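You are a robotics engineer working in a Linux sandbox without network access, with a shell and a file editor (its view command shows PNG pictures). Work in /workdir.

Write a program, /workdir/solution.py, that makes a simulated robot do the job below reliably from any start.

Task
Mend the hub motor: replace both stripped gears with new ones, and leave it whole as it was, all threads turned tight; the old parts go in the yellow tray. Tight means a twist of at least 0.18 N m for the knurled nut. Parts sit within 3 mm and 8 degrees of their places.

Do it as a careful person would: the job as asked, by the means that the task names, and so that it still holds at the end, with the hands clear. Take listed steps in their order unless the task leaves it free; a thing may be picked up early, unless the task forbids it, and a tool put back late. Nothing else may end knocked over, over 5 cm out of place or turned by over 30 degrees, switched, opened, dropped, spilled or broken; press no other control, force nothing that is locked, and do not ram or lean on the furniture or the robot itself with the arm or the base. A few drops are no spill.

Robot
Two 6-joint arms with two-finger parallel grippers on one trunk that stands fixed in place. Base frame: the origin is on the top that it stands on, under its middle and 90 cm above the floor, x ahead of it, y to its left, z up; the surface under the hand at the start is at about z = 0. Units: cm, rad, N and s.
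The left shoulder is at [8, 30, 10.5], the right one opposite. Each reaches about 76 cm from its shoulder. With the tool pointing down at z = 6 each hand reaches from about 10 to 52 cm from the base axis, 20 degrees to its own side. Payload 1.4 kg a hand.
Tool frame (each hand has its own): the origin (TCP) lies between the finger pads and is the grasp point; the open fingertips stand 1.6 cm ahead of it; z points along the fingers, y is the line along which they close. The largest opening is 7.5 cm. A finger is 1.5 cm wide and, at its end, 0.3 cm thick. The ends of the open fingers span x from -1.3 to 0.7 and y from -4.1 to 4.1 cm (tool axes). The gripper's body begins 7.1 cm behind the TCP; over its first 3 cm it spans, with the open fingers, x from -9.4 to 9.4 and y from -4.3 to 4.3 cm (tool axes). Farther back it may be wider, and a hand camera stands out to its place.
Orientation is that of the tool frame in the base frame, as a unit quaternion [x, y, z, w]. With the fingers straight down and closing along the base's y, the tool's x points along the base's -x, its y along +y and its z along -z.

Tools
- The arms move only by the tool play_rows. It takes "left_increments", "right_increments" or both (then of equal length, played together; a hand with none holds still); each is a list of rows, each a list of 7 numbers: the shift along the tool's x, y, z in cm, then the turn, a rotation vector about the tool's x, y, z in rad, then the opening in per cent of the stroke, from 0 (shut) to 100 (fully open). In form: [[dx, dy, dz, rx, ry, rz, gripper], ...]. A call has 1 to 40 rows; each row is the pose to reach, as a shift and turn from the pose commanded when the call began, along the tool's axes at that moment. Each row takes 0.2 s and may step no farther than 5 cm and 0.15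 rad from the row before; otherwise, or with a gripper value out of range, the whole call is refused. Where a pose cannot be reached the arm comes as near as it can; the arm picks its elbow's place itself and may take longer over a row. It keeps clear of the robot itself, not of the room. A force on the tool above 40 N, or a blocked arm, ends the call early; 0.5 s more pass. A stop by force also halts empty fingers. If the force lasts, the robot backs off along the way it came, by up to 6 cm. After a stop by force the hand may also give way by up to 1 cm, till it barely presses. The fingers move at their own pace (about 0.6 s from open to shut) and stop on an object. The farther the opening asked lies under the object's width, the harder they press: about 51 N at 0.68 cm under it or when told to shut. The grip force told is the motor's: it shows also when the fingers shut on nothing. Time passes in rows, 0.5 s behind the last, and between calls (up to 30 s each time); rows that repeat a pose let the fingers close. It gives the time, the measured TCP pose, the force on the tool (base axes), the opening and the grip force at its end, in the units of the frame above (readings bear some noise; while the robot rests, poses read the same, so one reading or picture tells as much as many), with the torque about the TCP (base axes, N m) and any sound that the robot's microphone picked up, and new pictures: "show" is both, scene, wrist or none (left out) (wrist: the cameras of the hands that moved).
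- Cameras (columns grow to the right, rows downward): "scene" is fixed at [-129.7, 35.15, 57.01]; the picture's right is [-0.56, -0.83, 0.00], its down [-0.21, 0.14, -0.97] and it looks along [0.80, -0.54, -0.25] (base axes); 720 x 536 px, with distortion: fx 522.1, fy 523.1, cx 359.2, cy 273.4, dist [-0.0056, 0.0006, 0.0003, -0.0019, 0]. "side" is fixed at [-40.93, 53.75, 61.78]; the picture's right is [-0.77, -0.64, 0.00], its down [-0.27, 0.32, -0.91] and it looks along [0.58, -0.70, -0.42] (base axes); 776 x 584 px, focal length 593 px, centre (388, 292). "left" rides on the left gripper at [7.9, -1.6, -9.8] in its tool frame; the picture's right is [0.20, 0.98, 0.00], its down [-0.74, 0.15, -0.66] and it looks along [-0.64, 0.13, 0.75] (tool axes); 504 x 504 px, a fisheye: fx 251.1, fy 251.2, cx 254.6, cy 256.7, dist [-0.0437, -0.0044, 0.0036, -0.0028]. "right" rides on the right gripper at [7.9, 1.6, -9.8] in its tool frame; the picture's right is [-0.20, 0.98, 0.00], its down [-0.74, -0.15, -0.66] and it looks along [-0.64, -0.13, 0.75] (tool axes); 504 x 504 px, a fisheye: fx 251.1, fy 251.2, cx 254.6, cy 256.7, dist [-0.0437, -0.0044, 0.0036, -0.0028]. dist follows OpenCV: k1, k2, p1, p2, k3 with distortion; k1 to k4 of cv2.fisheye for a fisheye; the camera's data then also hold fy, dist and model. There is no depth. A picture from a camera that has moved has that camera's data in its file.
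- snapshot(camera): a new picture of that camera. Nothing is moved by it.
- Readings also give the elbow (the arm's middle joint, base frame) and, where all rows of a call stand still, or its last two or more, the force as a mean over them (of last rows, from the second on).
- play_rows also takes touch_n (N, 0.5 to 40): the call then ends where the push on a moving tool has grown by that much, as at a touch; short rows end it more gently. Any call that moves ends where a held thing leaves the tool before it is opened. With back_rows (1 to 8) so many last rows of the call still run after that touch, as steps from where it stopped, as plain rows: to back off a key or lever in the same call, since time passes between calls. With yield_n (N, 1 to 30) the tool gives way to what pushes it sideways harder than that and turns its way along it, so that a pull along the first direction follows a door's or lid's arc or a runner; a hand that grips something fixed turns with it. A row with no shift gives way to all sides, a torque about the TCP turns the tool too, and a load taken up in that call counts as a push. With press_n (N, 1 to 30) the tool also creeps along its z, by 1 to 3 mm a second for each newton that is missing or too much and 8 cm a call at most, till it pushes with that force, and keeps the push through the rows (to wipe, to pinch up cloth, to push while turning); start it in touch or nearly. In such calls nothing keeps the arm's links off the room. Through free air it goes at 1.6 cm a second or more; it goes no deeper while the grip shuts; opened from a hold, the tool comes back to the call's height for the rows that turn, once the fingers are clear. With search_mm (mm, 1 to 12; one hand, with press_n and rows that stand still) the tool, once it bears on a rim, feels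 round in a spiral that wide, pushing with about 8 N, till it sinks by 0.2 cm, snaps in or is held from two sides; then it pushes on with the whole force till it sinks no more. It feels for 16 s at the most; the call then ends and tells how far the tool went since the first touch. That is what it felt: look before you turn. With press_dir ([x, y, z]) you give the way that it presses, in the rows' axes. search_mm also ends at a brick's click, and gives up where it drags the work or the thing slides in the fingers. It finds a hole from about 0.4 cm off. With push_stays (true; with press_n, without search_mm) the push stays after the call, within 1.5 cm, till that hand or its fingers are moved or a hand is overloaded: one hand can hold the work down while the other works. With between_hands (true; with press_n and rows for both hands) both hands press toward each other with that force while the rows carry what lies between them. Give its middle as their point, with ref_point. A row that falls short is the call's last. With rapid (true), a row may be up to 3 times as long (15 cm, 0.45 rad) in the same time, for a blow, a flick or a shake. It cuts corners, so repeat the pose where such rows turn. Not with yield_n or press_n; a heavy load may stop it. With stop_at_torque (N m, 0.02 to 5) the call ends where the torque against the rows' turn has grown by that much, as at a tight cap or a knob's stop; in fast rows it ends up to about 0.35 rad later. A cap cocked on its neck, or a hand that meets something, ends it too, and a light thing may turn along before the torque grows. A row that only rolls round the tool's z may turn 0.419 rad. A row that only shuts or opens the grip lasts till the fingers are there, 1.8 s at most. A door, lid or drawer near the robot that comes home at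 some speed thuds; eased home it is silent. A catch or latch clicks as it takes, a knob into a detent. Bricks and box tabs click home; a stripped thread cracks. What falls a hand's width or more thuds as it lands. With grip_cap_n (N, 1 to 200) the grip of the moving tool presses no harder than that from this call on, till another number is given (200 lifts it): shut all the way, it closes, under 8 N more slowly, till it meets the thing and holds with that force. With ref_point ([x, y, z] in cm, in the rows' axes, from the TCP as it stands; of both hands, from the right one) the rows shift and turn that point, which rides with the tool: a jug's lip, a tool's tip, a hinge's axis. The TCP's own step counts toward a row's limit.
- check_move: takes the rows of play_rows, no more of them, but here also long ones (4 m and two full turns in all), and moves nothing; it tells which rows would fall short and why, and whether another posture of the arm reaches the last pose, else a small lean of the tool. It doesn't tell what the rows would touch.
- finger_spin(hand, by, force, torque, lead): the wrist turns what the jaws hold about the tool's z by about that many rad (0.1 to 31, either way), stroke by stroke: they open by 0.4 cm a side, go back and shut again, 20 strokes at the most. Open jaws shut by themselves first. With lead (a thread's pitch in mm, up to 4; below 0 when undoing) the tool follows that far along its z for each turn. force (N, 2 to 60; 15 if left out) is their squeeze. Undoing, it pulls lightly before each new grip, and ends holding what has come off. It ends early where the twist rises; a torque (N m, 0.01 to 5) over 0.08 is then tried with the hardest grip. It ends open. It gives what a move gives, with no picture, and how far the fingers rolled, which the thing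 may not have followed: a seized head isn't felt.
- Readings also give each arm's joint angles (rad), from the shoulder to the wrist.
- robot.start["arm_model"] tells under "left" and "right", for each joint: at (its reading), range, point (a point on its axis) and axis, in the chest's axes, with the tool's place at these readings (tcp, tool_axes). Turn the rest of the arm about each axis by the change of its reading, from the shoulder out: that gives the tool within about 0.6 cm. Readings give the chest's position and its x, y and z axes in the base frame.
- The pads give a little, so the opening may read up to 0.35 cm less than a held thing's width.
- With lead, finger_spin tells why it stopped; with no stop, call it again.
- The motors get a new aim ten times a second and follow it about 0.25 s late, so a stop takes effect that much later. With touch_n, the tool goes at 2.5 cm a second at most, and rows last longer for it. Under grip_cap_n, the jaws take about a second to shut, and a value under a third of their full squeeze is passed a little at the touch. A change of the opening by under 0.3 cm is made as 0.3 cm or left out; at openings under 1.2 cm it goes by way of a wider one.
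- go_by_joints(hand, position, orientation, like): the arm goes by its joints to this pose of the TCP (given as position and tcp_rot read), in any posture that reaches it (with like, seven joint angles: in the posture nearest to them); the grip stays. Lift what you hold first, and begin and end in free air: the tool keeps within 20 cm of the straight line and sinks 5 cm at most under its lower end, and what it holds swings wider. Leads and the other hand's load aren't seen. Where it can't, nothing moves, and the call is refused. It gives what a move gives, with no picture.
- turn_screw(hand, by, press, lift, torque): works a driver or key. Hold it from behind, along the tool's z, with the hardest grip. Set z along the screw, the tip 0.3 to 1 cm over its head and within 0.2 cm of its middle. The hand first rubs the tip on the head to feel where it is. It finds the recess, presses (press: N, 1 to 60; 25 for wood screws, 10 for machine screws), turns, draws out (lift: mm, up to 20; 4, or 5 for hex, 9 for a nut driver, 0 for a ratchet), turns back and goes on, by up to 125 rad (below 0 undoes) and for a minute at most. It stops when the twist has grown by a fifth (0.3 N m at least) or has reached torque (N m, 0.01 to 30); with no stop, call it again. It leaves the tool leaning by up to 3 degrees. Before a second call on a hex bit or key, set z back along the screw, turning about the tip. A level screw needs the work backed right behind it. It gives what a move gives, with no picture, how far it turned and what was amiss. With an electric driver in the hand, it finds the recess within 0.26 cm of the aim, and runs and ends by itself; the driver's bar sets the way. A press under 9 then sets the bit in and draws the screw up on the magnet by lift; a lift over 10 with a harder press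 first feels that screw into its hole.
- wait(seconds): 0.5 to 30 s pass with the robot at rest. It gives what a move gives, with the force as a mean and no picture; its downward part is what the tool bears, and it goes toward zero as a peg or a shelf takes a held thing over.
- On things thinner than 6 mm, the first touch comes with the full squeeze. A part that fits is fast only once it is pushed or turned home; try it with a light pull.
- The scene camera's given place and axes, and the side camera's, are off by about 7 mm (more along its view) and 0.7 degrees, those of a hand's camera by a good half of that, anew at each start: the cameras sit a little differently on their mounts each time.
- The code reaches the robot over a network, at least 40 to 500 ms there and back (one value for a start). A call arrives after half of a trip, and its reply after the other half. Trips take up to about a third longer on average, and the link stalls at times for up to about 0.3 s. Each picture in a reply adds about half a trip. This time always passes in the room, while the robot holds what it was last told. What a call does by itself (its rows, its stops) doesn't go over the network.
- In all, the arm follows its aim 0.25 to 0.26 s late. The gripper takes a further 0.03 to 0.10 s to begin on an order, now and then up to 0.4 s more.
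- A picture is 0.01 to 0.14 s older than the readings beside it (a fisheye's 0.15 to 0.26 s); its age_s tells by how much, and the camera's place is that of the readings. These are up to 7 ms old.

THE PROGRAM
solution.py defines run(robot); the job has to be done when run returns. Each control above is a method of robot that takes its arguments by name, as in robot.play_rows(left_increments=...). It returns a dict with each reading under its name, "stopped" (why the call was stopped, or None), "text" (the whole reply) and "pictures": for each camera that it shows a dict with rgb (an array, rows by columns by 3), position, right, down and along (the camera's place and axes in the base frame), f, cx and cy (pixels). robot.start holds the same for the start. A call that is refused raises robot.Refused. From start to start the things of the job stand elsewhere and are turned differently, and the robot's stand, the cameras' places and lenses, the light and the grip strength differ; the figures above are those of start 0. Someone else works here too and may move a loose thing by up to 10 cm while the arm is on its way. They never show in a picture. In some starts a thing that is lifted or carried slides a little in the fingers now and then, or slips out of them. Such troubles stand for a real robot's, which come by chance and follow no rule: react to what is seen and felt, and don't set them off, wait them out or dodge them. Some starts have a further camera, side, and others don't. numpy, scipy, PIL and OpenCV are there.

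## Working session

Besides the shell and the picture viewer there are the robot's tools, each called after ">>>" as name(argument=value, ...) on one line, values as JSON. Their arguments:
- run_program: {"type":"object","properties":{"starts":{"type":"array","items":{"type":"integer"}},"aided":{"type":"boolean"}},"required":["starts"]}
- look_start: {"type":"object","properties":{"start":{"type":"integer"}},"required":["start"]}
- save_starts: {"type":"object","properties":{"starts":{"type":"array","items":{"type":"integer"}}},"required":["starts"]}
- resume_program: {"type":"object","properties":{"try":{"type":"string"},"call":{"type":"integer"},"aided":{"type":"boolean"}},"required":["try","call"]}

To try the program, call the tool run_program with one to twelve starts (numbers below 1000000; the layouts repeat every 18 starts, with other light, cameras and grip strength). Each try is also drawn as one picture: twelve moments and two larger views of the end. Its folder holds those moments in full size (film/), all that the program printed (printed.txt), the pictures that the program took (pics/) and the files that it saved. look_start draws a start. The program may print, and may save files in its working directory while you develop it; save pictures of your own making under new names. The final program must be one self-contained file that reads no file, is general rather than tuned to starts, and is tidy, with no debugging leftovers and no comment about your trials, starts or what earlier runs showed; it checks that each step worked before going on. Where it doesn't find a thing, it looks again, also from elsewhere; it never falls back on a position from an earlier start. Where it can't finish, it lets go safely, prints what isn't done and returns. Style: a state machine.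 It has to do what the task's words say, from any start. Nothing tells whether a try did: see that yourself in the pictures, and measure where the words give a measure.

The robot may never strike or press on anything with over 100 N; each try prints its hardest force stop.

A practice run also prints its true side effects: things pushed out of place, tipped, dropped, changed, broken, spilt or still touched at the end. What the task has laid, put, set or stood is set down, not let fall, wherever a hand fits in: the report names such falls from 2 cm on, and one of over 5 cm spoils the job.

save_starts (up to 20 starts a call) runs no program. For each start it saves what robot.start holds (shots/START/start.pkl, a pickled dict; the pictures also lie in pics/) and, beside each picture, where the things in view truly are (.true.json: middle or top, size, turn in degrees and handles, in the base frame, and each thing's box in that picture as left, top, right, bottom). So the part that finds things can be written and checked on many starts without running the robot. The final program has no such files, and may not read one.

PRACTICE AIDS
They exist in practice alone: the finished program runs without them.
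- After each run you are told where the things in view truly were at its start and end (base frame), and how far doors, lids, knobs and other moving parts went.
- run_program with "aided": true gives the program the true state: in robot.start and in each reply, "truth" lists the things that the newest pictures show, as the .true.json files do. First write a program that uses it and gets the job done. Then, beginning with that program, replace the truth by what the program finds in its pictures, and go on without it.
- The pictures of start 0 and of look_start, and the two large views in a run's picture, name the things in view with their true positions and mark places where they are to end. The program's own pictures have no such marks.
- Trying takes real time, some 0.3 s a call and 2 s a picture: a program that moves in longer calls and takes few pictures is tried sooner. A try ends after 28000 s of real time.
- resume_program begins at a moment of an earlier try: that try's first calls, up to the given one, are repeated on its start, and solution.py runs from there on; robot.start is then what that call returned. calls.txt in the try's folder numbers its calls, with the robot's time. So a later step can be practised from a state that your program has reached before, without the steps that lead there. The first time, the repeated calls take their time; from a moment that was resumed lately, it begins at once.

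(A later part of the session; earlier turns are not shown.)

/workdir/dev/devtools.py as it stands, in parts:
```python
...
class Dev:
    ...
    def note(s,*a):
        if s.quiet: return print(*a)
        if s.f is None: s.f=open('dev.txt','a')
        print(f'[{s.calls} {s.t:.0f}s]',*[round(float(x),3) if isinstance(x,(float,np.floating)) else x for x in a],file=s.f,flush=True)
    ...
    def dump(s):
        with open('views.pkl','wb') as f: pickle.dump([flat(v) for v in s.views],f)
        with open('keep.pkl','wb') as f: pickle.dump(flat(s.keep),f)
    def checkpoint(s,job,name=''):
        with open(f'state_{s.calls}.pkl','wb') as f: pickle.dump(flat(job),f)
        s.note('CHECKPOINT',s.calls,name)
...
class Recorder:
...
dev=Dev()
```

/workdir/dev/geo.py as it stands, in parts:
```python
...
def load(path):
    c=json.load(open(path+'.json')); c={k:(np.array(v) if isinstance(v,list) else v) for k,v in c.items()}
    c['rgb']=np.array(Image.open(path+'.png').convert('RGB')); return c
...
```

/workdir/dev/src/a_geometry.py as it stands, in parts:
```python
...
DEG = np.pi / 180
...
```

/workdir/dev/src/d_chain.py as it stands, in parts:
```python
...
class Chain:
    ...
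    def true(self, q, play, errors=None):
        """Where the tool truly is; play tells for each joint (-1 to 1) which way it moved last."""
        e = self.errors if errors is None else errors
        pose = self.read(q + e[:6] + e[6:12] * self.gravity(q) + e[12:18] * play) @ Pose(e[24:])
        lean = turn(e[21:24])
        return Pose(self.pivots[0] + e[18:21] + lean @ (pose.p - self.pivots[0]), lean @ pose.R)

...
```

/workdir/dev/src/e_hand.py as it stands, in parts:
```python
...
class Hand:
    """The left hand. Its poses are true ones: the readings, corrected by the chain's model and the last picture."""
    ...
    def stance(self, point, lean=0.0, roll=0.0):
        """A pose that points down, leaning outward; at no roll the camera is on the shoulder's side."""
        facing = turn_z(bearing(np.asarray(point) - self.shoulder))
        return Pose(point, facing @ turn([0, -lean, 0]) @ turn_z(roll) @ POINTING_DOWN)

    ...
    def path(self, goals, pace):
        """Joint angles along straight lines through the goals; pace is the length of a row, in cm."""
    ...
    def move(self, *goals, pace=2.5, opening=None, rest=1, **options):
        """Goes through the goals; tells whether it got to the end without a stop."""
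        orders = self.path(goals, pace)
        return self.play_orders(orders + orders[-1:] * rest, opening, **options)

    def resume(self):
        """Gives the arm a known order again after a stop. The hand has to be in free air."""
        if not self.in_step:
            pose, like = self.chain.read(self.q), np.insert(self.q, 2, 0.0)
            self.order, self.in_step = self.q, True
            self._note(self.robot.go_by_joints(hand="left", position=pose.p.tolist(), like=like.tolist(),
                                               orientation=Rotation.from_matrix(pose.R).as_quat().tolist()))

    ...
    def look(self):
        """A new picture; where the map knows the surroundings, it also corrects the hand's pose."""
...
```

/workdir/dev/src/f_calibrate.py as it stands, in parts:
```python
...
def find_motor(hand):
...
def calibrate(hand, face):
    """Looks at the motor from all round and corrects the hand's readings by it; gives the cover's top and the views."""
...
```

```bash
cd /workdir/dev && cat build.py devtools.py lib.py xlib.py v.py
```

```text
import sys,glob,re
# build.py dev <script>  |  build.py final
src=''.join(open(f).read() for f in sorted(glob.glob('/workdir/dev/src/*.py')))
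if sys.argv[1]=='final':
    out=''.join(l for l in src.splitlines(True) if not l.rstrip().endswith('# dev'))
else:
    out=src+'\n'+open('/workdir/dev/devtools.py').read()+'\n'+open(sys.argv[2]).read()
    for a in sys.argv[3:]: out+='\n'+a+'\n'
compile(out,'solution.py','exec')
open('/workdir/solution.py','w').write(out)
import pickle, os, copy, time
np.set_printoptions(suppress=True, precision=2, linewidth=220)
class Dev:
    def __init__(s): s.calls=0; s.f=None; s.views=[]; s.t=0; s.truth=None; s.quiet=False; s.keep={}
    def note(s,*a):
        if s.quiet: return print(*a)
        if s.f is None: s.f=open('dev.txt','a')
        print(f'[{s.calls} {s.t:.0f}s]',*[round(float(x),3) if isinstance(x,(float,np.floating)) else x for x in a],file=s.f,flush=True)
    def motion(s,h,r):
        e=h.aim.way_to(h.pose)
        extra={k:v for k,v in r.items() if not k.startswith(('left_','right_','chest','left joints','right joints')) and k not in ('stopped','text','time_s','pictures','truth')}
        s.note('  at',h.pose.p,'lag',e[:3]*10,np.degrees(e[3:]).round(1),'F',h.force,'Tz',h.torque[2],'w',h.width,h.squeeze,h.stopped or '',extra or '')
    def view(s,v):
        v.number=len(s.views); v.call=s.calls; v.truth=s.truth; s.views.append(v); s.note('  view',v.number)
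    def pack(s,o):
        return pickle.dumps(o)
    def dump(s):
        with open('views.pkl','wb') as f: pickle.dump([flat(v) for v in s.views],f)
        with open('keep.pkl','wb') as f: pickle.dump(flat(s.keep),f)
    def checkpoint(s,job,name=''):
        with open(f'state_{s.calls}.pkl','wb') as f: pickle.dump(flat(job),f)
        s.note('CHECKPOINT',s.calls,name)
    def restore(s,path,robot):
        s.calls=int(path.split('_')[-1][:-4]); return unflat(pickle.load(open(path,'rb')),robot)
def flat(o):
    if isinstance(o,Recorder): return {'__robot':1}
    if isinstance(o,dict): return {k:flat(v) for k,v in o.items()}
    if isinstance(o,(list,tuple)): return type(o)(flat(v) for v in o)
    if callable(o) and hasattr(o,'__self__'): return {'__method':o.__name__}
    if type(o).__name__ in globals() and hasattr(o,'__dict__'): return {'__class':type(o).__name__,'d':flat(o.__dict__)}
    return o
def unflat(o,robot=None):
    if isinstance(o,dict):
        if '__robot' in o: return robot
        if '__class' in o:
            x=object.__new__(globals()[o['__class']]); x.__dict__.update(unflat(o['d'],robot)); return x
        return {k:unflat(v,robot) for k,v in o.items()}
    if isinstance(o,(list,tuple)): return type(o)(unflat(v,robot) for v in o)
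    return o
class Recorder:
    def __init__(s,robot): s._r=robot; s.start=robot.start; s.Refused=robot.Refused
    def __getattr__(s,name):
        f=getattr(s._r,name)
        def call(**k):
            r=f(**k); dev.calls+=1; dev.t=r.get('time_s',dev.t)
            if r.get('truth'): dev.truth=r['truth']
            return r
        return call
def truth_of(name,truth=None):
    t=truth or dev.truth or []
    if isinstance(t,dict): t=t.get('things',[])
    return [{k:v for k,v in x.items() if k not in('box','name')} for x in t if name in x['name']]
dev=Dev()
import glob,pickle,time,os
_here='/workdir/dev/src/'
for _f in sorted(glob.glob(_here+'*.py')): exec(compile(open(_f).read(),_f,'exec'))
np.set_printoptions(suppress=True,precision=3,linewidth=200)
from PIL import Image
def save(im,name='m'): Image.fromarray(np.ascontiguousarray(im)).save(f'/workdir/pics/{name}.png')
def grid(ims,cols):
    h=max(i.shape[0] for i in ims); w=max(i.shape[1] for i in ims); rows=(len(ims)+cols-1)//cols
    W=np.zeros((h*rows,w*cols,3),np.uint8)
    for k,i in enumerate(ims): W[(k//cols)*h:(k//cols)*h+i.shape[0],(k%cols)*w:(k%cols)*w+i.shape[1]]=i
    return W
def overlay(view,uv,s=4,box=None,col=(0,255,0),centre=None,text=None):
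    uv=np.asarray(uv).reshape(-1,2)
    im=cv2.resize(view.rgb,None,fx=s,fy=s,interpolation=cv2.INTER_CUBIC)
    for u in (uv+.5)*s-.5: cv2.circle(im,(int(round(u[0])),int(round(u[1]))),1,col,-1)
    if box:
        c=(uv.min(0)+uv.max(0))/2*s if centre is None else np.array(centre)*s
        im=cv2.getRectSubPix(im,(box,box),(float(c[0]),float(c[1])))
    im=np.ascontiguousarray(im[::-1,::-1])
    if text: cv2.putText(im,str(text),(4,16),0,.5,(255,255,0),1)
    return im
exec(compile(open('/workdir/dev/devtools.py').read(),'devtools','exec')); dev.quiet=True
def rundir(run): return run if '/' in run else sorted(glob.glob(f'/workdir/runs/{run}*'))[-1]
def load_views(run): return unflat(pickle.load(open(rundir(run)+'/views.pkl','rb')))
def load_state(run,n=None):
    fs=sorted(glob.glob(rundir(run)+'/state_*.pkl'),key=lambda f:int(f.split('_')[-1][:-4]))
    return unflat(pickle.load(open(fs[-1] if n is None else rundir(run)+f'/state_{n}.pkl','rb')))
def rect(v,c,half,step,R=np.eye(3)):
    g=np.arange(half,-half,-step); X,Y=np.meshgrid(g,g,indexing='ij'); G=np.stack([X,Y,0*X],-1)@R.T+c
    return v.colours(v.project(G)).clip(0,255).astype(np.uint8)
def circle_fit(V,c,r,z,arc=None,reach=(3,2,2,1.5),sign=0,n=48,sp=(.1,.1,.2,.15)):
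    a=np.arange(n)*2*np.pi/n
    def ol(x,v):
        cc=np.array([c[0]+x[0],c[1]+x[1],z+x[2]]); h=heading(a); ok=np.ones(n,bool)
        near=h@unit(at_height(v.pose.p-cc,0))
        if arc=='near': ok=near>.2
        if arc=='far': ok=near<-.0
        return v.pose.into(cc+h*(r+x[3])),heading(a+np.pi/2)@v.pose.R,h@v.pose.R,ok,np.full(n,sign)
    x,s,k=fit_outline(V,ol,sp,reach)
    return np.array([c[0]+x[0],c[1]+x[1],z+x[2],r+x[3]]),s
def show(v,shape,pose,s=5,box=400,screens=(),text=None):
    p,_,_,ok,_=shape.outline(pose,v,screens); uv=v.pixels(p); ok=ok&v.shows(uv)
    return overlay(v,uv[ok],s,box,centre=v.project(pose.out([0,0,shape.height/2+(3.7 if shape is SHELL else 0)])),text=text)
def tilt(P): return np.degrees(np.arccos(np.clip(P.R[2,2],-1,1)))
def yaw(P): return np.degrees(bearing(P.R[:,0]))
G0=np.array([0.1,0,0.9])
def grasp(hand,p,lean,roll):
    R=hand.stance(p,0,roll*DEG).R@turn([0,-lean*DEG,0])
    return Pose(p-R@G0,R)
def up(P,z): return P.moved([0,0,z])
def yaw(P): return np.degrees(bearing(P.R[:,0]))
def tilt(P): return np.degrees(np.arccos(np.clip(P.R[2,2],-1,1)))
def screens(M): return [(AXLE,M)]+[(Shape([(2,0,1),(1,1,2)],[circle(1,1)]),M@Pose(p+[0,0,5.4])) for p in PINS]
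def shell(v,M,extra=()):
    P,s=SHELL.fit([v],M,[.1,.1,.01,1e-4,1e-4,.02],(3,2,1.5),screens=screens(M)+list(extra)); dev.note('shell',P.p,yaw(P),s); return P
def inhand(v,shape,H,screens=()):
    P,s=shape.fit([v],v.tool@H,[.15,.08,.03,.02,.03,.1],axes=v.tool.R,screens=screens); H2=v.tool.inverse()@P; w=H.way_to(H2)
    dev.note('inhand',w[:3]*10,np.degrees(w[3:]),s,'world',P.p,yaw(P),tilt(P)); return H2
def roll_for(hand,p,xdir): return np.degrees(wrap(xdir*DEG-bearing(hand.shoulder-p)))
def fetch(hand,shape,P,gz,lean,roll,cap,wide=1.3):
    p=P.out([0,0,gz]); g=grasp(hand,p,lean,roll)
    hand.move(up(g,6),opening=7.5); v=hand.look()
    for r in (8,5,3),(3,2,1.5):
        P,s=shape.fit([v],P,[.3,.3,.01,1e-4,1e-4,.05],r)
    dev.note('found',P.p,yaw(P),s)
    p=P.out([0,0,gz]); g=grasp(hand,p,lean,roll)
    hand.move(up(g,2),opening=2*shape.hub+wide); v=hand.look(); P,s=shape.fit([v],P,[.1,.1,.01,1e-4,1e-4,.05]); dev.note('found',P.p,yaw(P),s)
    p=P.out([0,0,gz]); g=grasp(hand,p,lean,roll); lag=hand.aim.p-hand.pose.p
    hand.move(g.moved(lag),pace=.8); hand.grip(0,cap); v=hand.look(); H=inhand(v,shape,v.tool.inverse()@P)
    hand.move(up(g,2.5),pace=.6); v=hand.look(); return inhand(v,shape,H)
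def aimfor(hand,shape,H,T,z,d=(0,0)):
    F=hand.pose@H; a=bearing(F.R[:,0])
    if shape.period: a+=wrap(bearing(T.R[:,0])-a,shape.period)
    return Pose(T.p+[d[0],d[1],z],turn_z(a))@H.inverse()
def insert(hand,shape,H,T,entry,stages,d=(0,0)):
    hand.move(aimfor(hand,shape,H,T,entry+1.5,d)); hand.move(aimfor(hand,shape,H,T,entry+.6,d),pace=.5); v=hand.look(); H=inhand(v,shape,H)
    lag=at_height(hand.aim.p-hand.pose.p,0); dev.note('TEST',d,'lag',lag*10,'aimtilt',tilt(hand.aim@H))
    for z in stages:
        hand.move(aimfor(hand,shape,H,T,z,d).moved(lag),pace=.3); F=hand.pose@H
        dev.note('     now',z,(F.p-T.p)*10,np.degrees(wrap(bearing(F.R[:,0])-bearing(T.R[:,0]),shape.period or 7)),tilt(F),hand.force)
        if (hand.pose.p-hand.aim.p)[2]>.6: break
    v=hand.look(); return inhand(v,shape,H)
def ease(hand,goals):
    off=np.zeros(3)
    for k,g in enumerate(goals):
        hand.move(g.moved(off),pace=.15 if k else .5); e=hand.pose.p-g.p; dev.note('    ease',e*10); off-=e*[1,1,0]
    return off
from lib import *
import sys
# v.py run numbers [box scale cols] : crops round the fingertips
V=load_views(sys.argv[1]); ns=eval('['+sys.argv[2]+']') if sys.argv[2]!='all' else range(len(V))
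box=int(sys.argv[3]) if len(sys.argv)>3 else 504; s=float(sys.argv[4]) if len(sys.argv)>4 else .8; cols=int(sys.argv[5]) if len(sys.argv)>5 else 4
ims=[]
for n in ns:
    v=V[n]; c=(252,252) if box>=500 else (254,205)
    im=cv2.getRectSubPix(v.rgb,(box,box),(c[0]-.5,c[1]-.5))[::-1,::-1]
    im=np.ascontiguousarray(cv2.resize(im,None,fx=s,fy=s,interpolation=cv2.INTER_CUBIC if s>1 else cv2.INTER_AREA)); cv2.putText(im,str(v.number),(4,16),0,.6,(255,255,0),2); ims.append(im)
save(grid(ims,min(cols,len(ims))))
```

```bash
cd /workdir/dev && for f in x6 x7 x8 x9 x10 x11 x12 x13 x14; do echo "#### $f"; cat $f.py; done; cat x2.py x1.py
```

```text
#### x6
exec(open('/workdir/dev/xlib.py').read())
def run(robot):
    robot=Recorder(robot)
    try:
        S=dev.restore('/workdir/runs/010_start0/state_234.pkl',robot); hand,face=S['hand'],S['face']
        b=face[2]-9.2; M=Pose([31.98,6.38,b],turn_z(-89.4*DEG))
        for k,xdir,spot in ((2,150,(34.1,-18.5)),(1,210-45,(38.3,-18.5))):
            pin=M.out(PINS[k]+[0,0,7.08]); roll=roll_for(hand,pin,xdir); g=grasp(hand,pin,4,roll); dev.note('roll',roll)
            out=unit(at_height(pin-M.p,0))
            hand.move(up(grasp(hand,pin,14,roll),8),opening=3.2)
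            hand.move(up(g,2.5)); v=hand.look(); M=shell(v,M); pin=M.out(PINS[k]+[0,0,7.08]); g=grasp(hand,pin,4,roll)
            hand.move(g,pace=.8); v=hand.look(); shell(v,M); hand.grip(0,20); v=hand.look()
            H=v.tool.inverse()@(M@Pose(PINS[k]+[0,0,5.4]))
            hand.move(up(g,1.2),pace=.3); hand.look(); hand.move(up(g,3.3),pace=.6); hand.look(); dev.note(truth_of('gear'))
            hand.move(grasp(hand,pin+.8*out+[0,0,8.3],14,roll),pace=1.5)
            hand.move(grasp(hand,np.array([30,-8,15]),25,0)); hand.look()
            hand.move(grasp(hand,np.array([*spot,9]),37,0)); hand.look()
            hand.move(grasp(hand,np.array([*spot,b+4.9]),37,0),pace=1); hand.look()
            hand.move(grasp(hand,np.array([*spot,b+4.1]),37,0),pace=.3); hand.look()
            hand.grip(3.0); hand.move(grasp(hand,np.array([*spot,10]),37,0),pace=1); hand.look(); dev.note(truth_of('gear'))
            hand.move(grasp(hand,np.array([30,-8,15]),25,0))
        hand.move(grasp(hand,np.array([28,4,16]),14,0),grasp(hand,np.array([23.6,15,12]),0,0)); hand.look()
        S['M']=M
        dev.checkpoint(S)
    finally:
        dev.dump()
#### x7
exec(open('/workdir/dev/xlib.py').read())
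def run(robot):
    robot=Recorder(robot)
    try:
        S=dev.restore('/workdir/runs/012_start0/state_284.pkl',robot); hand,face,M=S['hand'],S['face'],S['M']
        b=face[2]-9.2; per=GEAR.period
        v=hand.look(); G,s=GEAR.fit([v],Pose([23.65,14.99,b+1.2],turn_z((-175+180/14)*DEG)),[.1,.1,.01,1e-4,1e-4,.05]); dev.note('gear',G.p,yaw(G),s)
        k=2; phi=bearing(PINS[k]@M.R.T)
        T=Pose(M.out(PINS[k]+[0,0,5.4]),turn_z(phi+per*(.5+[0,1/3,-1/3][k])))
        dev.note('target yaw',yaw(T))
        xdir=np.degrees(phi+wrap(bearing(G.R[:,0])-bearing(T.R[:,0]),per))
        p=G.out([0,0,1.68]); g=grasp(hand,p,0,roll_for(hand,p,xdir))
        hand.move(up(g,2.5),opening=3.2); v=hand.look(); lag=hand.aim.p-hand.pose.p
        hand.move(g.moved(lag),pace=.8); hand.look(); hand.grip(0,30); v=hand.look(); H=inhand(v,GEAR,v.tool.inverse()@G)
        hand.move(up(g,2),pace=.6); v=hand.look(); H=inhand(v,GEAR,H)
        hand.move(up(g,8.5))
        def goal(z,d=(0,0),a=0):
            P=Pose(T.p+[0,0,z]+turn_z(phi)@[d[0],d[1],0],turn_z(a*DEG)@T.R); F=hand.pose@H
            P=Pose(P.p,turn_z(bearing(F.R[:,0])+wrap(bearing(P.R[:,0])-bearing(F.R[:,0]),per)))
            return P@H.inverse()
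        hand.move(goal(4.5)); v=hand.look(); H=inhand(v,GEAR,H); M=shell(v,M)
        S.update(M=M,H=H,T=T); dev.checkpoint(S)
        for d,a in (((0,0),0),((.1,0),0),((0,.1),0),((.2,0),0),((0,.2),0),((0,0),3),((0,0),-3)):
            dev.note('TEST',d,a)
            hand.move(goal(4.2,d,a),pace=1); hand.move(goal(3,d,a),pace=.5); hand.settle(goal(3,d,a),.03,4); v=hand.look(); H=inhand(v,GEAR,H); M=shell(v,M,[(GEAR,v.tool@H)])
            T=Pose(M.out(PINS[k]+[0,0,5.4]),T.R); F=v.tool@H
            dev.note('  OFFSET',(F.p-T.p)@turn_z(phi)*10,np.degrees(wrap(bearing(F.R[:,0])-bearing(T.R[:,0]),per)))
            a0=hand.aim
            for z in (.7,1.4,2.1,2.7,3.3):
                hand.move(up(a0,-z),pace=.2); F=hand.pose@H; dev.note('     now',(F.p-T.p)@turn_z(phi)*10)
                if (hand.pose.p-hand.aim.p)[2]>.6: break
            v=hand.look(); H=inhand(v,GEAR,H)
            hand.move(goal(3.5),pace=.4)
    finally:
        dev.dump()
#### x8
exec(open('/workdir/dev/xlib.py').read())
def run(robot):
    robot=Recorder(robot)
    try:
        S=dev.restore('/workdir/runs/013_start0/state_296.pkl',robot); hand,face,M,H,T=[S[k] for k in 'hand face M H T'.split()]
        b=face[2]-9.2; per=GEAR.period; k=2; phi=bearing(PINS[k]@M.R.T)
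        def goal(z,d=(0,0),a=0):
            P=Pose(T.p+[0,0,z]+turn_z(phi)@[d[0],d[1],0],turn_z(a*DEG)@T.R); F=hand.pose@H
            P=Pose(P.p,turn_z(bearing(F.R[:,0])+wrap(bearing(P.R[:,0])-bearing(F.R[:,0]),per)))
            return P@H.inverse()
        for d,a in (((.3,0),0),((-.3,0),0),((0,-.3),0),((.45,0),0),((0,0),5),((0,0),-7),((0,0),0)):
            hand.move(goal(4.4,d,a),pace=1); hand.move(goal(3.4,d,a),pace=.5); lag=at_height(hand.aim.p-hand.pose.p,0)
            hand.move(goal(2.9,d,a).moved(lag),pace=.3); v=hand.look(); H=inhand(v,GEAR,H)
            F=v.tool@H
            dev.note('TEST',d,a,'OFFSET',(F.p-T.p)@turn_z(phi)*10,np.degrees(wrap(bearing(F.R[:,0])-bearing(T.R[:,0]),per)))
            for z in (1.7,.4,-.4):
                hand.move(goal(z,d,a).moved(lag),pace=.25); F=hand.pose@H; dev.note('     now',(F.p-T.p)@turn_z(phi)*10,np.degrees(wrap(bearing(F.R[:,0])-bearing(T.R[:,0]),per)),hand.force)
                if (hand.pose.p-hand.aim.p)[2]>.6: break
            v=hand.look(); H=inhand(v,GEAR,H)
            if d==(0,0) and a==0: break
            hand.move(goal(3.5),pace=.4)
        hand.grip(2.8); hand.move(up(hand.aim,6),pace=1); hand.look(); dev.note(truth_of('planet'))
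        dev.checkpoint(S)
    finally:
        dev.dump()
#### x9
exec(open('/workdir/dev/xlib.py').read())
def run(robot):
    robot=Recorder(robot)
    try:
        S=dev.restore('/workdir/runs/014_start0/state_355.pkl',robot); hand,face,M=[S[k] for k in 'hand face M'.split()]
        b=face[2]-9.2; per=GEAR.period
        M=shell(hand.look(),M)
        k=1; phi=bearing(PINS[k]@M.R.T); T=Pose(M.out(PINS[k]+[0,0,5.4]),turn_z(phi+per*(.5+[0,1/3,-1/3][k])))
        hand.move(grasp(hand,np.array([28,14,13.]),3,10))
        G=Pose([38.22,16.03,b+1.2],turn_z((86+180/14)*DEG))
        xdir=np.degrees(phi+135*DEG+wrap(bearing(G.R[:,0])-bearing(T.R[:,0]),per))
        H=fetch(hand,GEAR,G,1.68,0,roll_for(hand,G.p,xdir),30)
        hand.move(up(hand.aim,6)); H=insert(hand,GEAR,H,T,2.5,(2.8,1.7,.4,-.4))
        hand.grip(2.8); hand.move(up(hand.aim,4),pace=1); M=shell(hand.look(),M); dev.note(truth_of('planet'))
        hand.move(grasp(hand,np.array([34,14,13.]),3,10),grasp(hand,np.array([26,40,13.]),3,0))
        P=Pose([25.1,46.8,b],turn_z(-6*DEG)); dev.checkpoint(S)
        H=fetch(hand,RETAINER,P,1.05,15,0,30)
        hand.move(up(hand.aim,8),grasp(hand,np.array([29,20,15.5]),15,0),grasp(hand,at_height(M.p,15.5),15,0))
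        T=Pose(M.out([0,0,7.4]),M.R)
        for d in ((.25,0),(0,.2),(0,0)):
            H=insert(hand,RETAINER,H,T,5.5,(5.8,4.8,3,1,.3,-.4),d)
            if d!=(0,0): hand.move(aimfor(hand,RETAINER,H,T,6.3),pace=.6)
        hand.grip(3.4); hand.move(up(hand.aim,6),pace=1); hand.look(); dev.note(truth_of('retainer'))
        S['M']=M; dev.checkpoint(S)
    finally:
        dev.dump()
#### x10
exec(open('/workdir/dev/xlib.py').read())
def run(robot):
    robot=Recorder(robot)
    try:
        S=dev.restore('/workdir/runs/014_start0/state_355.pkl',robot); hand,face,M=[S[k] for k in 'hand face M'.split()]
        b=face[2]-9.2; per=GEAR.period
        M=shell(hand.look(),M)
        k=1; phi=bearing(PINS[k]@M.R.T); T=Pose(M.out(PINS[k]+[0,0,5.4]),turn_z(phi+per*(.5+[0,1/3,-1/3][k])))
        hand.move(grasp(hand,np.array([28,14,13.]),3,10))
        G=Pose([38.22,16.03,b+1.2],turn_z((86+180/14)*DEG))
        xdir=np.degrees(phi+135*DEG+wrap(bearing(G.R[:,0])-bearing(T.R[:,0]),per)-4*per)
        hand.move(grasp(hand,np.array([32,16,12.]),0,roll_for(hand,G.p,xdir)))
        H=fetch(hand,GEAR,G,1.68,0,roll_for(hand,G.p,xdir),30)
        hand.move(up(hand.aim,6),grasp(hand,np.array([34,13,12.]),0,22)); H=insert(hand,GEAR,H,T,2.5,(2.8,1.7,.4,-.4))
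        hand.grip(2.8); hand.move(up(hand.aim,4),pace=1); M=shell(hand.look(),M); dev.note(truth_of('planet'))
        hand.move(grasp(hand,np.array([34,14,13.]),3,10),grasp(hand,np.array([26,40,13.]),3,0))
        for shape,P,gz,lean,cap,seat,name in ((RETAINER,Pose([25.1,46.8,b],turn_z(-6*DEG)),1.05,15,30,7.4,'retainer'),(COVER,Pose([37.9,41.5,b]),3.2,15,40,6.8,'cover'),(SPACER,Pose([29.1,32.9,b]),.8,12,15,10.4,'spacer')):
            hand.move(grasp(hand,at_height(P.p,13),lean,0))
            H=fetch(hand,shape,P,gz,lean,0,cap)
            hand.move(up(hand.aim,8),grasp(hand,np.array([29,20,14.5+gz]),lean,0),grasp(hand,at_height(M.p,14.5+gz),lean,0))
            T=Pose(M.out([0,0,seat]),M.R); e=12.9-seat+(-2.0 if shape is COVER else 0)
            H=insert(hand,shape,H,T,e,(e+.3,e-.7,e/2,.3,-.4))
            hand.move(Pose(hand.pose.p,hand.aim.R))
            hand.grip(2*shape.hub+1); hand.move(grasp(hand,at_height(M.p,14.5),lean,0),pace=1); hand.look(); dev.note(truth_of(name))
            S['M']=M; dev.checkpoint(S)
    finally:
        dev.dump()
#### x11
exec(open('/workdir/dev/xlib.py').read())
def run(robot):
    robot=Recorder(robot)
    try:
        S=dev.restore('/workdir/runs/016_start0/state_446.pkl',robot); hand,face,M=[S[k] for k in 'hand face M'.split()]
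        b=face[2]-9.2
        shape,P,gz,lean,cap=NUT,Pose([22.2,36,b]),.8,10,25
        hand.move(grasp(hand,at_height(P.p,13),lean,70))
        H=fetch(hand,shape,P,gz,lean,70,cap)
        hand.move(up(hand.aim,8),grasp(hand,np.array([29,20,14.5+gz]),lean,0),grasp(hand,at_height(M.p,14.5+gz),lean,0))
        T=Pose(M.out([0,0,12.45]),M.R); e=.45
        H=insert(hand,shape,H,T,e,(e+.3,.2,-.4))
        hand.move(Pose(hand.pose.p,hand.aim.R))
        hand.grip(4.2); hand.look(); dev.note(truth_of('nut'))
        dev.checkpoint(S)
        def at(roll,z): return grasp(hand,M.out([0,0,z]),0,roll)
        z=12.45
        hand.move(at(0,z),at(100,z))
        for k in range(14):
            hand.grip(0,25); z0=hand.pose.p[2]
            ok=hand.move(at(100,z-.25),at(0,z-.3),at(-100,z-.35),pace=2.5,stop_at_torque=.3); z1=hand.pose.p[2]; T=hand.torque; F=hand.force; st=hand.stopped
            v=hand.look(); dev.note('STROKE',k,z0,z1,F,T,np.degrees(hand.q[5]),hand.width,st,truth_of('nut'))
            if st: break
            z=max(z-.1,11.75)
            hand.move(at(-100,z)); hand.grip(4.2); hand.move(at(0,z),at(100,z))
            if k==8: dev.checkpoint(S)
        dev.checkpoint(S)
    finally:
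        dev.dump()
#### x12
exec(open('/workdir/dev/xlib.py').read())
def run(robot):
    robot=Recorder(robot)
    try:
        S=dev.restore('/workdir/runs/016_start0/state_446.pkl',robot); hand,face,M=[S[k] for k in 'hand face M'.split()]
        dev.motion=lambda *a:None; rng=np.random.default_rng(1); R={}
        def err(g): return (hand.pose.p-g.p)*10
        def shake(g,amps):
            q=hand.chain.solve(g,hand.order,hand._model)
            hand.play_orders([q+FRICTION*a*(-1)**k for k,a in enumerate(amps)]+[q])
        for n in range(8):
            g=grasp(hand,M.out([rng.normal()*.3,rng.normal()*.3,14.2]),12,rng.uniform(-20,20)); d=rng.normal(size=3)*[2,2,0]+[0,0,2.5]
            for s in 'BCDE':
                hand.move(g.moved(d),up(g,1.5)); hand.move(up(g,.9),pace=.5); E=[err(up(g,.9))]; off=np.zeros(3)
                if s=='B':
                    for z in (.6,.3,0):
                        off-=E[-1]/10*[1,1,0]; hand.move(up(g,z).moved(off),pace=.15); E.append(err(up(g,z)))
                if s in 'CDE':
                    amps={'C':(3,2.6,2.2,1.8,1.5,1.2,1,.8),'D':(2.2,2,1.8,1.6,1.4,1.2,1,.8,.6),'E':(5,4,3,2.5,2,1.5)}[s]
                    for k in range(2):
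                        shake(up(g,.4).moved(off),amps); E.append(err(up(g,.4))); off-=E[-1]/10
                    shake(g.moved(off),amps); E.append(err(g))
                R.setdefault(s,[]).append(E)
        for s in R:
            E=np.array(R[s])@turn_z(-42.5*DEG); dev.note(s,'mean',E.mean(0).ravel(),'\n   sd',E.std(0).ravel(),'max',norm(E[:,:,:2]).max(0))
    finally:
        dev.dump()
#### x13
exec(open('/workdir/dev/xlib.py').read())
def run(robot):
    robot=Recorder(robot)
    try:
        S=dev.restore('/workdir/runs/016_start0/state_446.pkl',robot); hand,face,M=[S[k] for k in 'hand face M'.split()]
        b=face[2]-9.2
        shape,P,gz,lean,cap=NUT,Pose([22.2,36,b]),.8,6,25
        hand.move(grasp(hand,at_height(P.p,13),lean,70))
        H=fetch(hand,shape,P,gz,lean,70,cap)
        hand.move(up(hand.aim,8),grasp(hand,np.array([29,20,14.5+gz]),lean,60),grasp(hand,at_height(M.p,14.0+gz),lean,90))
        v=hand.look(); H=inhand(v,NUT,H)
        C,s=COVER.fit([v],Pose(M.out([0,0,6.8])),[.1,.1,.01,1e-4,1e-4,1e-4],screens=[(NUT,v.tool@H),(Shape([(1.17,0,1),(.6,1,2.5)],[circle(1,1)]),Pose(M.out([0,0,10.4])))]); dev.note('cover',C.p,s,M.p)
        T=Pose(at_height(C.p,b+12.45),(hand.aim@H).R); a0=bearing(T.R[:,0])
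        def g(z,a=0): return Pose(T.p+[0,0,z],turn_z(a0+a*DEG))@H.inverse()
        off=ease(hand,[g(1.5),g(1.2),g(.9),g(.6)])
        S.update(H=H,T=T,off=off); dev.checkpoint(S)
        def say(*a): F=hand.pose@H; dev.note(*a,(F.p-T.p)*10,tilt(F),hand.force,hand.torque[2],hand.stopped,truth_of('nut'))
        hand.move(g(-.35).moved(off),pace=.15); v=hand.look(); say('down')
        hand.move(*[g(-.35).moved(off+.2*heading(np.float64(a))) for a in np.arange(0,13,1.)],g(-.35).moved(off)); say('wiggled')
        for a in (-45,-90,-135,-180):
            hand.move(g(-.4,a).moved(off),pace=1); say('turn',a)
        hand.move(g(.4,-180).moved(off)); hand.look(); say('pull')
        hand.move(g(-.1,-180).moved(off)); hand.grip(4.2); hand.look(); say('open')
        dev.checkpoint(S)
    finally:
        dev.dump()
#### x14
exec(open('/workdir/dev/xlib.py').read())
def run(robot):
    robot=Recorder(robot)
    try:
        S=dev.restore('/workdir/runs/020_start0/state_474.pkl',robot); hand,face,M=[S[k] for k in 'hand face M'.split()]
        def at(roll,z): return grasp(hand,M.out([0,0,z]),0,roll)
        z=12.35
        hand.move(at(-90,z+.3))
        for k in range(14):
            hand.move(at(0,z+.2),at(100,z+.2),pace=3)
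            hand.grip(0,40); z0=hand.pose.p[2]; T0=hand.torque[2]
            v=hand.look(); N,s=NUT.fit([v],Pose(M.out([0,0,z])),[.03,.03,.2,1e-4,1e-4,1e-4]); z=N.p[2]-M.p[2]
            dev.note('NUT',z,s,truth_of('nut'))
            if z<11.58:
                dev.checkpoint(S)
                for roll in range(80,-101,-20):
                    hand.move(at(roll,z+.15),pace=1,rest=2); dev.note('  ROLL',roll,np.degrees(hand.q[5]),np.degrees(hand.order[5]-hand.q[5]),hand.torque[2],hand.squeeze,truth_of('nut'))
                    if abs(hand.torque[2])>.33: break
                    hand.look(); dev.note(truth_of('nut'),truth_of('shell'))
                if abs(hand.torque[2])>.33: break
            else:
                hand.move(at(0,z+.15),at(-100,z+.1),pace=2.5)
            dev.note('STROKE',k,z0,hand.pose.p[2],hand.force,T0,hand.torque[2],hand.width,hand.stopped)
            z=max(z-.1,11.4); hand.grip(4.2)
        hand.grip(4.2); hand.look(); dev.checkpoint(S)
    finally:
        dev.dump()
def run(robot):
    robot=Recorder(robot)
    try:
        S=dev.restore('/workdir/runs/006_start0/state_29.pkl',robot); hand,face=S['hand'],S['face']
        top=face+[0,0,3.26]
        at=lambda roll,z=0:hand.stance(top+[0,0,z],0,roll*DEG)
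        hand.move(at(-100,1),opening=4.2); hand.look()
        for k in range(4):
            hand.move(at(-100)); hand.look(); hand.settle(at(-100),.06,3)
            hand.grip(0,25); 
            if k==0: hand.look()
            for roll in ((-95,-90,-85,-80,-60,0,50,100) if k==0 else (0,100)):
                hand.move(at(roll),pace=.6)
            hand.look(); dev.note(truth_of('nut'),truth_of('shell'),truth_of('cover'))
            hand.grip(4.2); hand.move(at(0),at(-100))
        hand.look(); dev.checkpoint(S)
    finally:
        dev.dump()
def run(robot):
    robot=Recorder(robot)
    try:
        hand=Hand(robot); hand.resume()
        face=find_motor(hand); dev.note('face',face)
        face,views=calibrate(hand,face)
        top=face+[0,0,3.26]
        hand.move(hand.stance(top+[0,0,4],6*DEG,0)); hand.look()
        dev.checkpoint(dict(hand=hand,face=face))
        for roll in (0,60,-60):
            g=hand.stance(top+[0,0,0],0,roll*DEG); dev.note('reach',[z for z in np.arange(0,5,.2) if hand.joints_for(g.moved([0,0,z])) is not None][-1:])
            hand.move(g,opening=4.5); hand.look(); dev.note('settled',hand.settle(g)); hand.look(); dev.note('off',hand.pose.way_to(g)*10)
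    finally:
        dev.dump()
```

View /workdir/start0/pics/000_side.png

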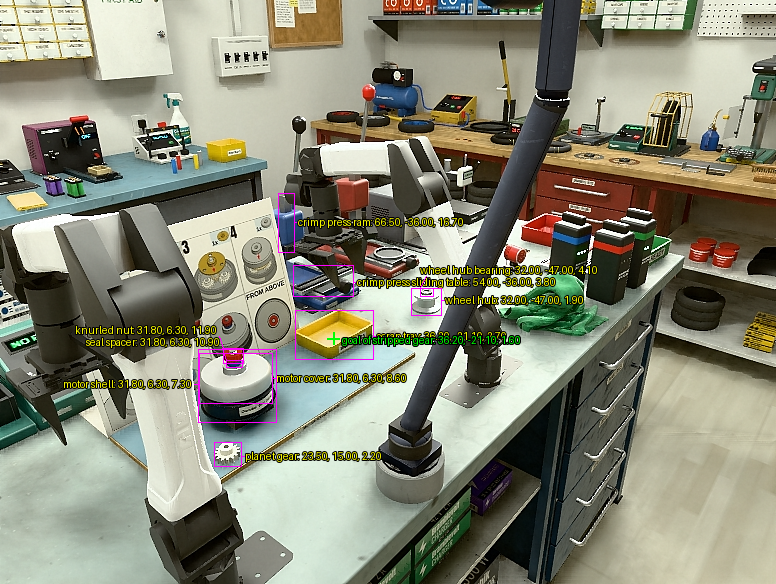

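```bash
cd /workdir && ls runs shots/0 shots/0/pics; python -c "
import json
d=json.load(open('shots/0/pics/000_side.true.json')) if __import__('os').path.exists('shots/0/pics/000_side.true.json') else None
print(json.dumps(d)[:5000])"
```

```text
runs:
002_start0
003_start0
003_start3
004_start1
004_start2
004_start4
004_start5
004_start6
004_start7
005_start0
005_start4
006_start0
007_start0
008_start0
009_start0
010_start0
011_start0
012_start0
013_start0
014_start0
015_start0
016_start0
017_start0
018_start0
019_start0
020_start0
021_start0

shots/0:
pics
start.pkl

shots/0/pics:
000_left.json
000_left.png
000_left.true.json
000_right.json
000_right.png
000_right.true.json
000_scene.json
000_scene.png
000_scene.true.json
000_side.json
000_side.png
000_side.true.json
{"time_s": 0.0, "things": [{"name": "planet gear", "centre": [23.5, 15.0, 2.2], "size": [3.8, 3.9, 2.0], "yaw": -175.0, "tilt": 0, "foot_top_z": [1.2, 3.2], "box": [214, 442, 241, 466]}, {"name": "planet gear", "centre": [38.1, 15.9, 2.2], "size": [3.8, 3.9, 2.0], "yaw": 86.0, "tilt": 0, "foot_top_z": [1.2, 3.2]}, {"name": "motor cover", "centre": [31.8, 6.3, 8.6], "size": [11.6, 11.6, 3.6], "yaw": -90.0, "tilt": 0, "foot_top_z": [6.8, 10.4], "box": [199, 353, 272, 403]}, {"name": "seal spacer", "centre": [31.8, 6.3, 10.9], "size": [2.4, 2.4, 1.0], "yaw": -90.0, "tilt": 0, "foot_top_z": [10.4, 11.4], "box": [226, 360, 242, 367]}, {"name": "knurled nut", "centre": [31.8, 6.3, 11.9], "size": [3.0, 3.0, 1.1], "yaw": -90.0, "tilt": 0, "foot_top_z": [11.4, 12.5], "box": [223, 348, 243, 363]}, {"name": "yellow tray", "top": [36.2, -21.1, 1.6], "size": [11.8, 8.8], "yaw": -90.0}, {"name": "scrap tray", "centre": [36.2, -21.1, 2.7], "size": [13.0, 10.0, 3.0], "yaw": -90.0, "tilt": 0, "foot_top_z": [1.2, 4.2], "box":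 [295, 310, 373, 359]}, {"name": "crimp press sliding table", "centre": [54.0, -36.0, 3.8], "handles": [[47.5, -36.0, 4.6]], "moves": "slides", "axis": [-1.0, 0.0, 0.0], "now": 12.0, "shut_open": [0.0, 12.0], "box": [293, 265, 353, 296]}, {"name": "wheel hub bearing", "centre": [32.0, -47.0, 4.1], "moves": "slides", "axis": [0.0, 0.0, -1.0], "now": 0.0, "shut_open": [0.0, 0.7], "box": [420, 288, 433, 296]}, {"name": "wheel hub", "centre": [32.0, -47.0, 1.9], "size": [6.8, 6.8, 3.8], "yaw": 0.0, "tilt": 0, "foot_top_z": [0.0, 3.8], "box": [411, 288, 441, 315]}, {"name": "motor shell", "centre": [31.8, 6.3, 7.3], "size": [12.4, 12.4, 11.3], "yaw": -90.0, "tilt": 0, "foot_top_z": [1.6, 12.9], "box": [198, 349, 276, 422]}, {"name": "programmer speed limit dial", "centre": [59.5, -12.2, 6.6], "handles": [[59.2, -12.2, 7.3]], "moves": "turns", "axis": [0.3, 0.0, -0.95], "pivot": [59.8, -12.2, 5.6], "now": 0.0, "shut_open": [0.0, 120.0]}, {"name": "crimp press ram", "centre": [66.5, -36.0, 16.7], "moves": "slides", "axis": [0.0, 0.0, -1.0], "now": -0.0, "shut_open": [0.0, 3.6], "box": [278, 193, 294, 252]}, {"name": "pack charger mode dial", "centre": [58.8, 25.3, 7.4], "handles": [[58.6, 25.3, 8.1]], "moves": "turns", "axis": [0.37, 0.0, -0.93], "pivot": [59.2, 25.3, 6.4], "now": 0.0, "shut_open": [0.0, 120.0]}, {"name": "wheel hub bearing", "centre": [26.0, -56.0, 4.1], "moves": "slides", "axis": [0.0, 0.0, -1.0], "now": 0.0, "shut_open": [0.0, 0.7]}, {"name": "wheel hub", "centre": [26.0, -56.0, 1.9], "size": [6.8, 6.8, 3.8], "yaw": 0.0, "tilt": 0, "foot_top_z": [0.0, 3.8]}]}
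```

```bash
cd /workdir/dev && cat > y1.py <<'EOF'
def run(robot):
    robot=Recorder(robot)
    try:
        hand=Hand(robot); hand.resume()
        face=find_motor(hand); dev.note('face',face)
        face,views=calibrate(hand,face)
        dev.checkpoint(dict(hand=hand,face=face))
        for p,lean,roll in (((28,4,18),16,0),((28,-9,17),30,0),((28,4,18),16,0),((27,18,14),0,0),((26,40,14),0,0)):
            hand.move(hand.stance(np.array(p,float),lean*DEG,roll*DEG)); hand.look()
    except Exception as e:
        dev.note('FAILED',repr(e)); print('FAILED',repr(e))
    finally:
        dev.dump()
EOF
python build.py dev y1.py && python v.py 006 all 504 .6 5
```

```text
(no output)
```

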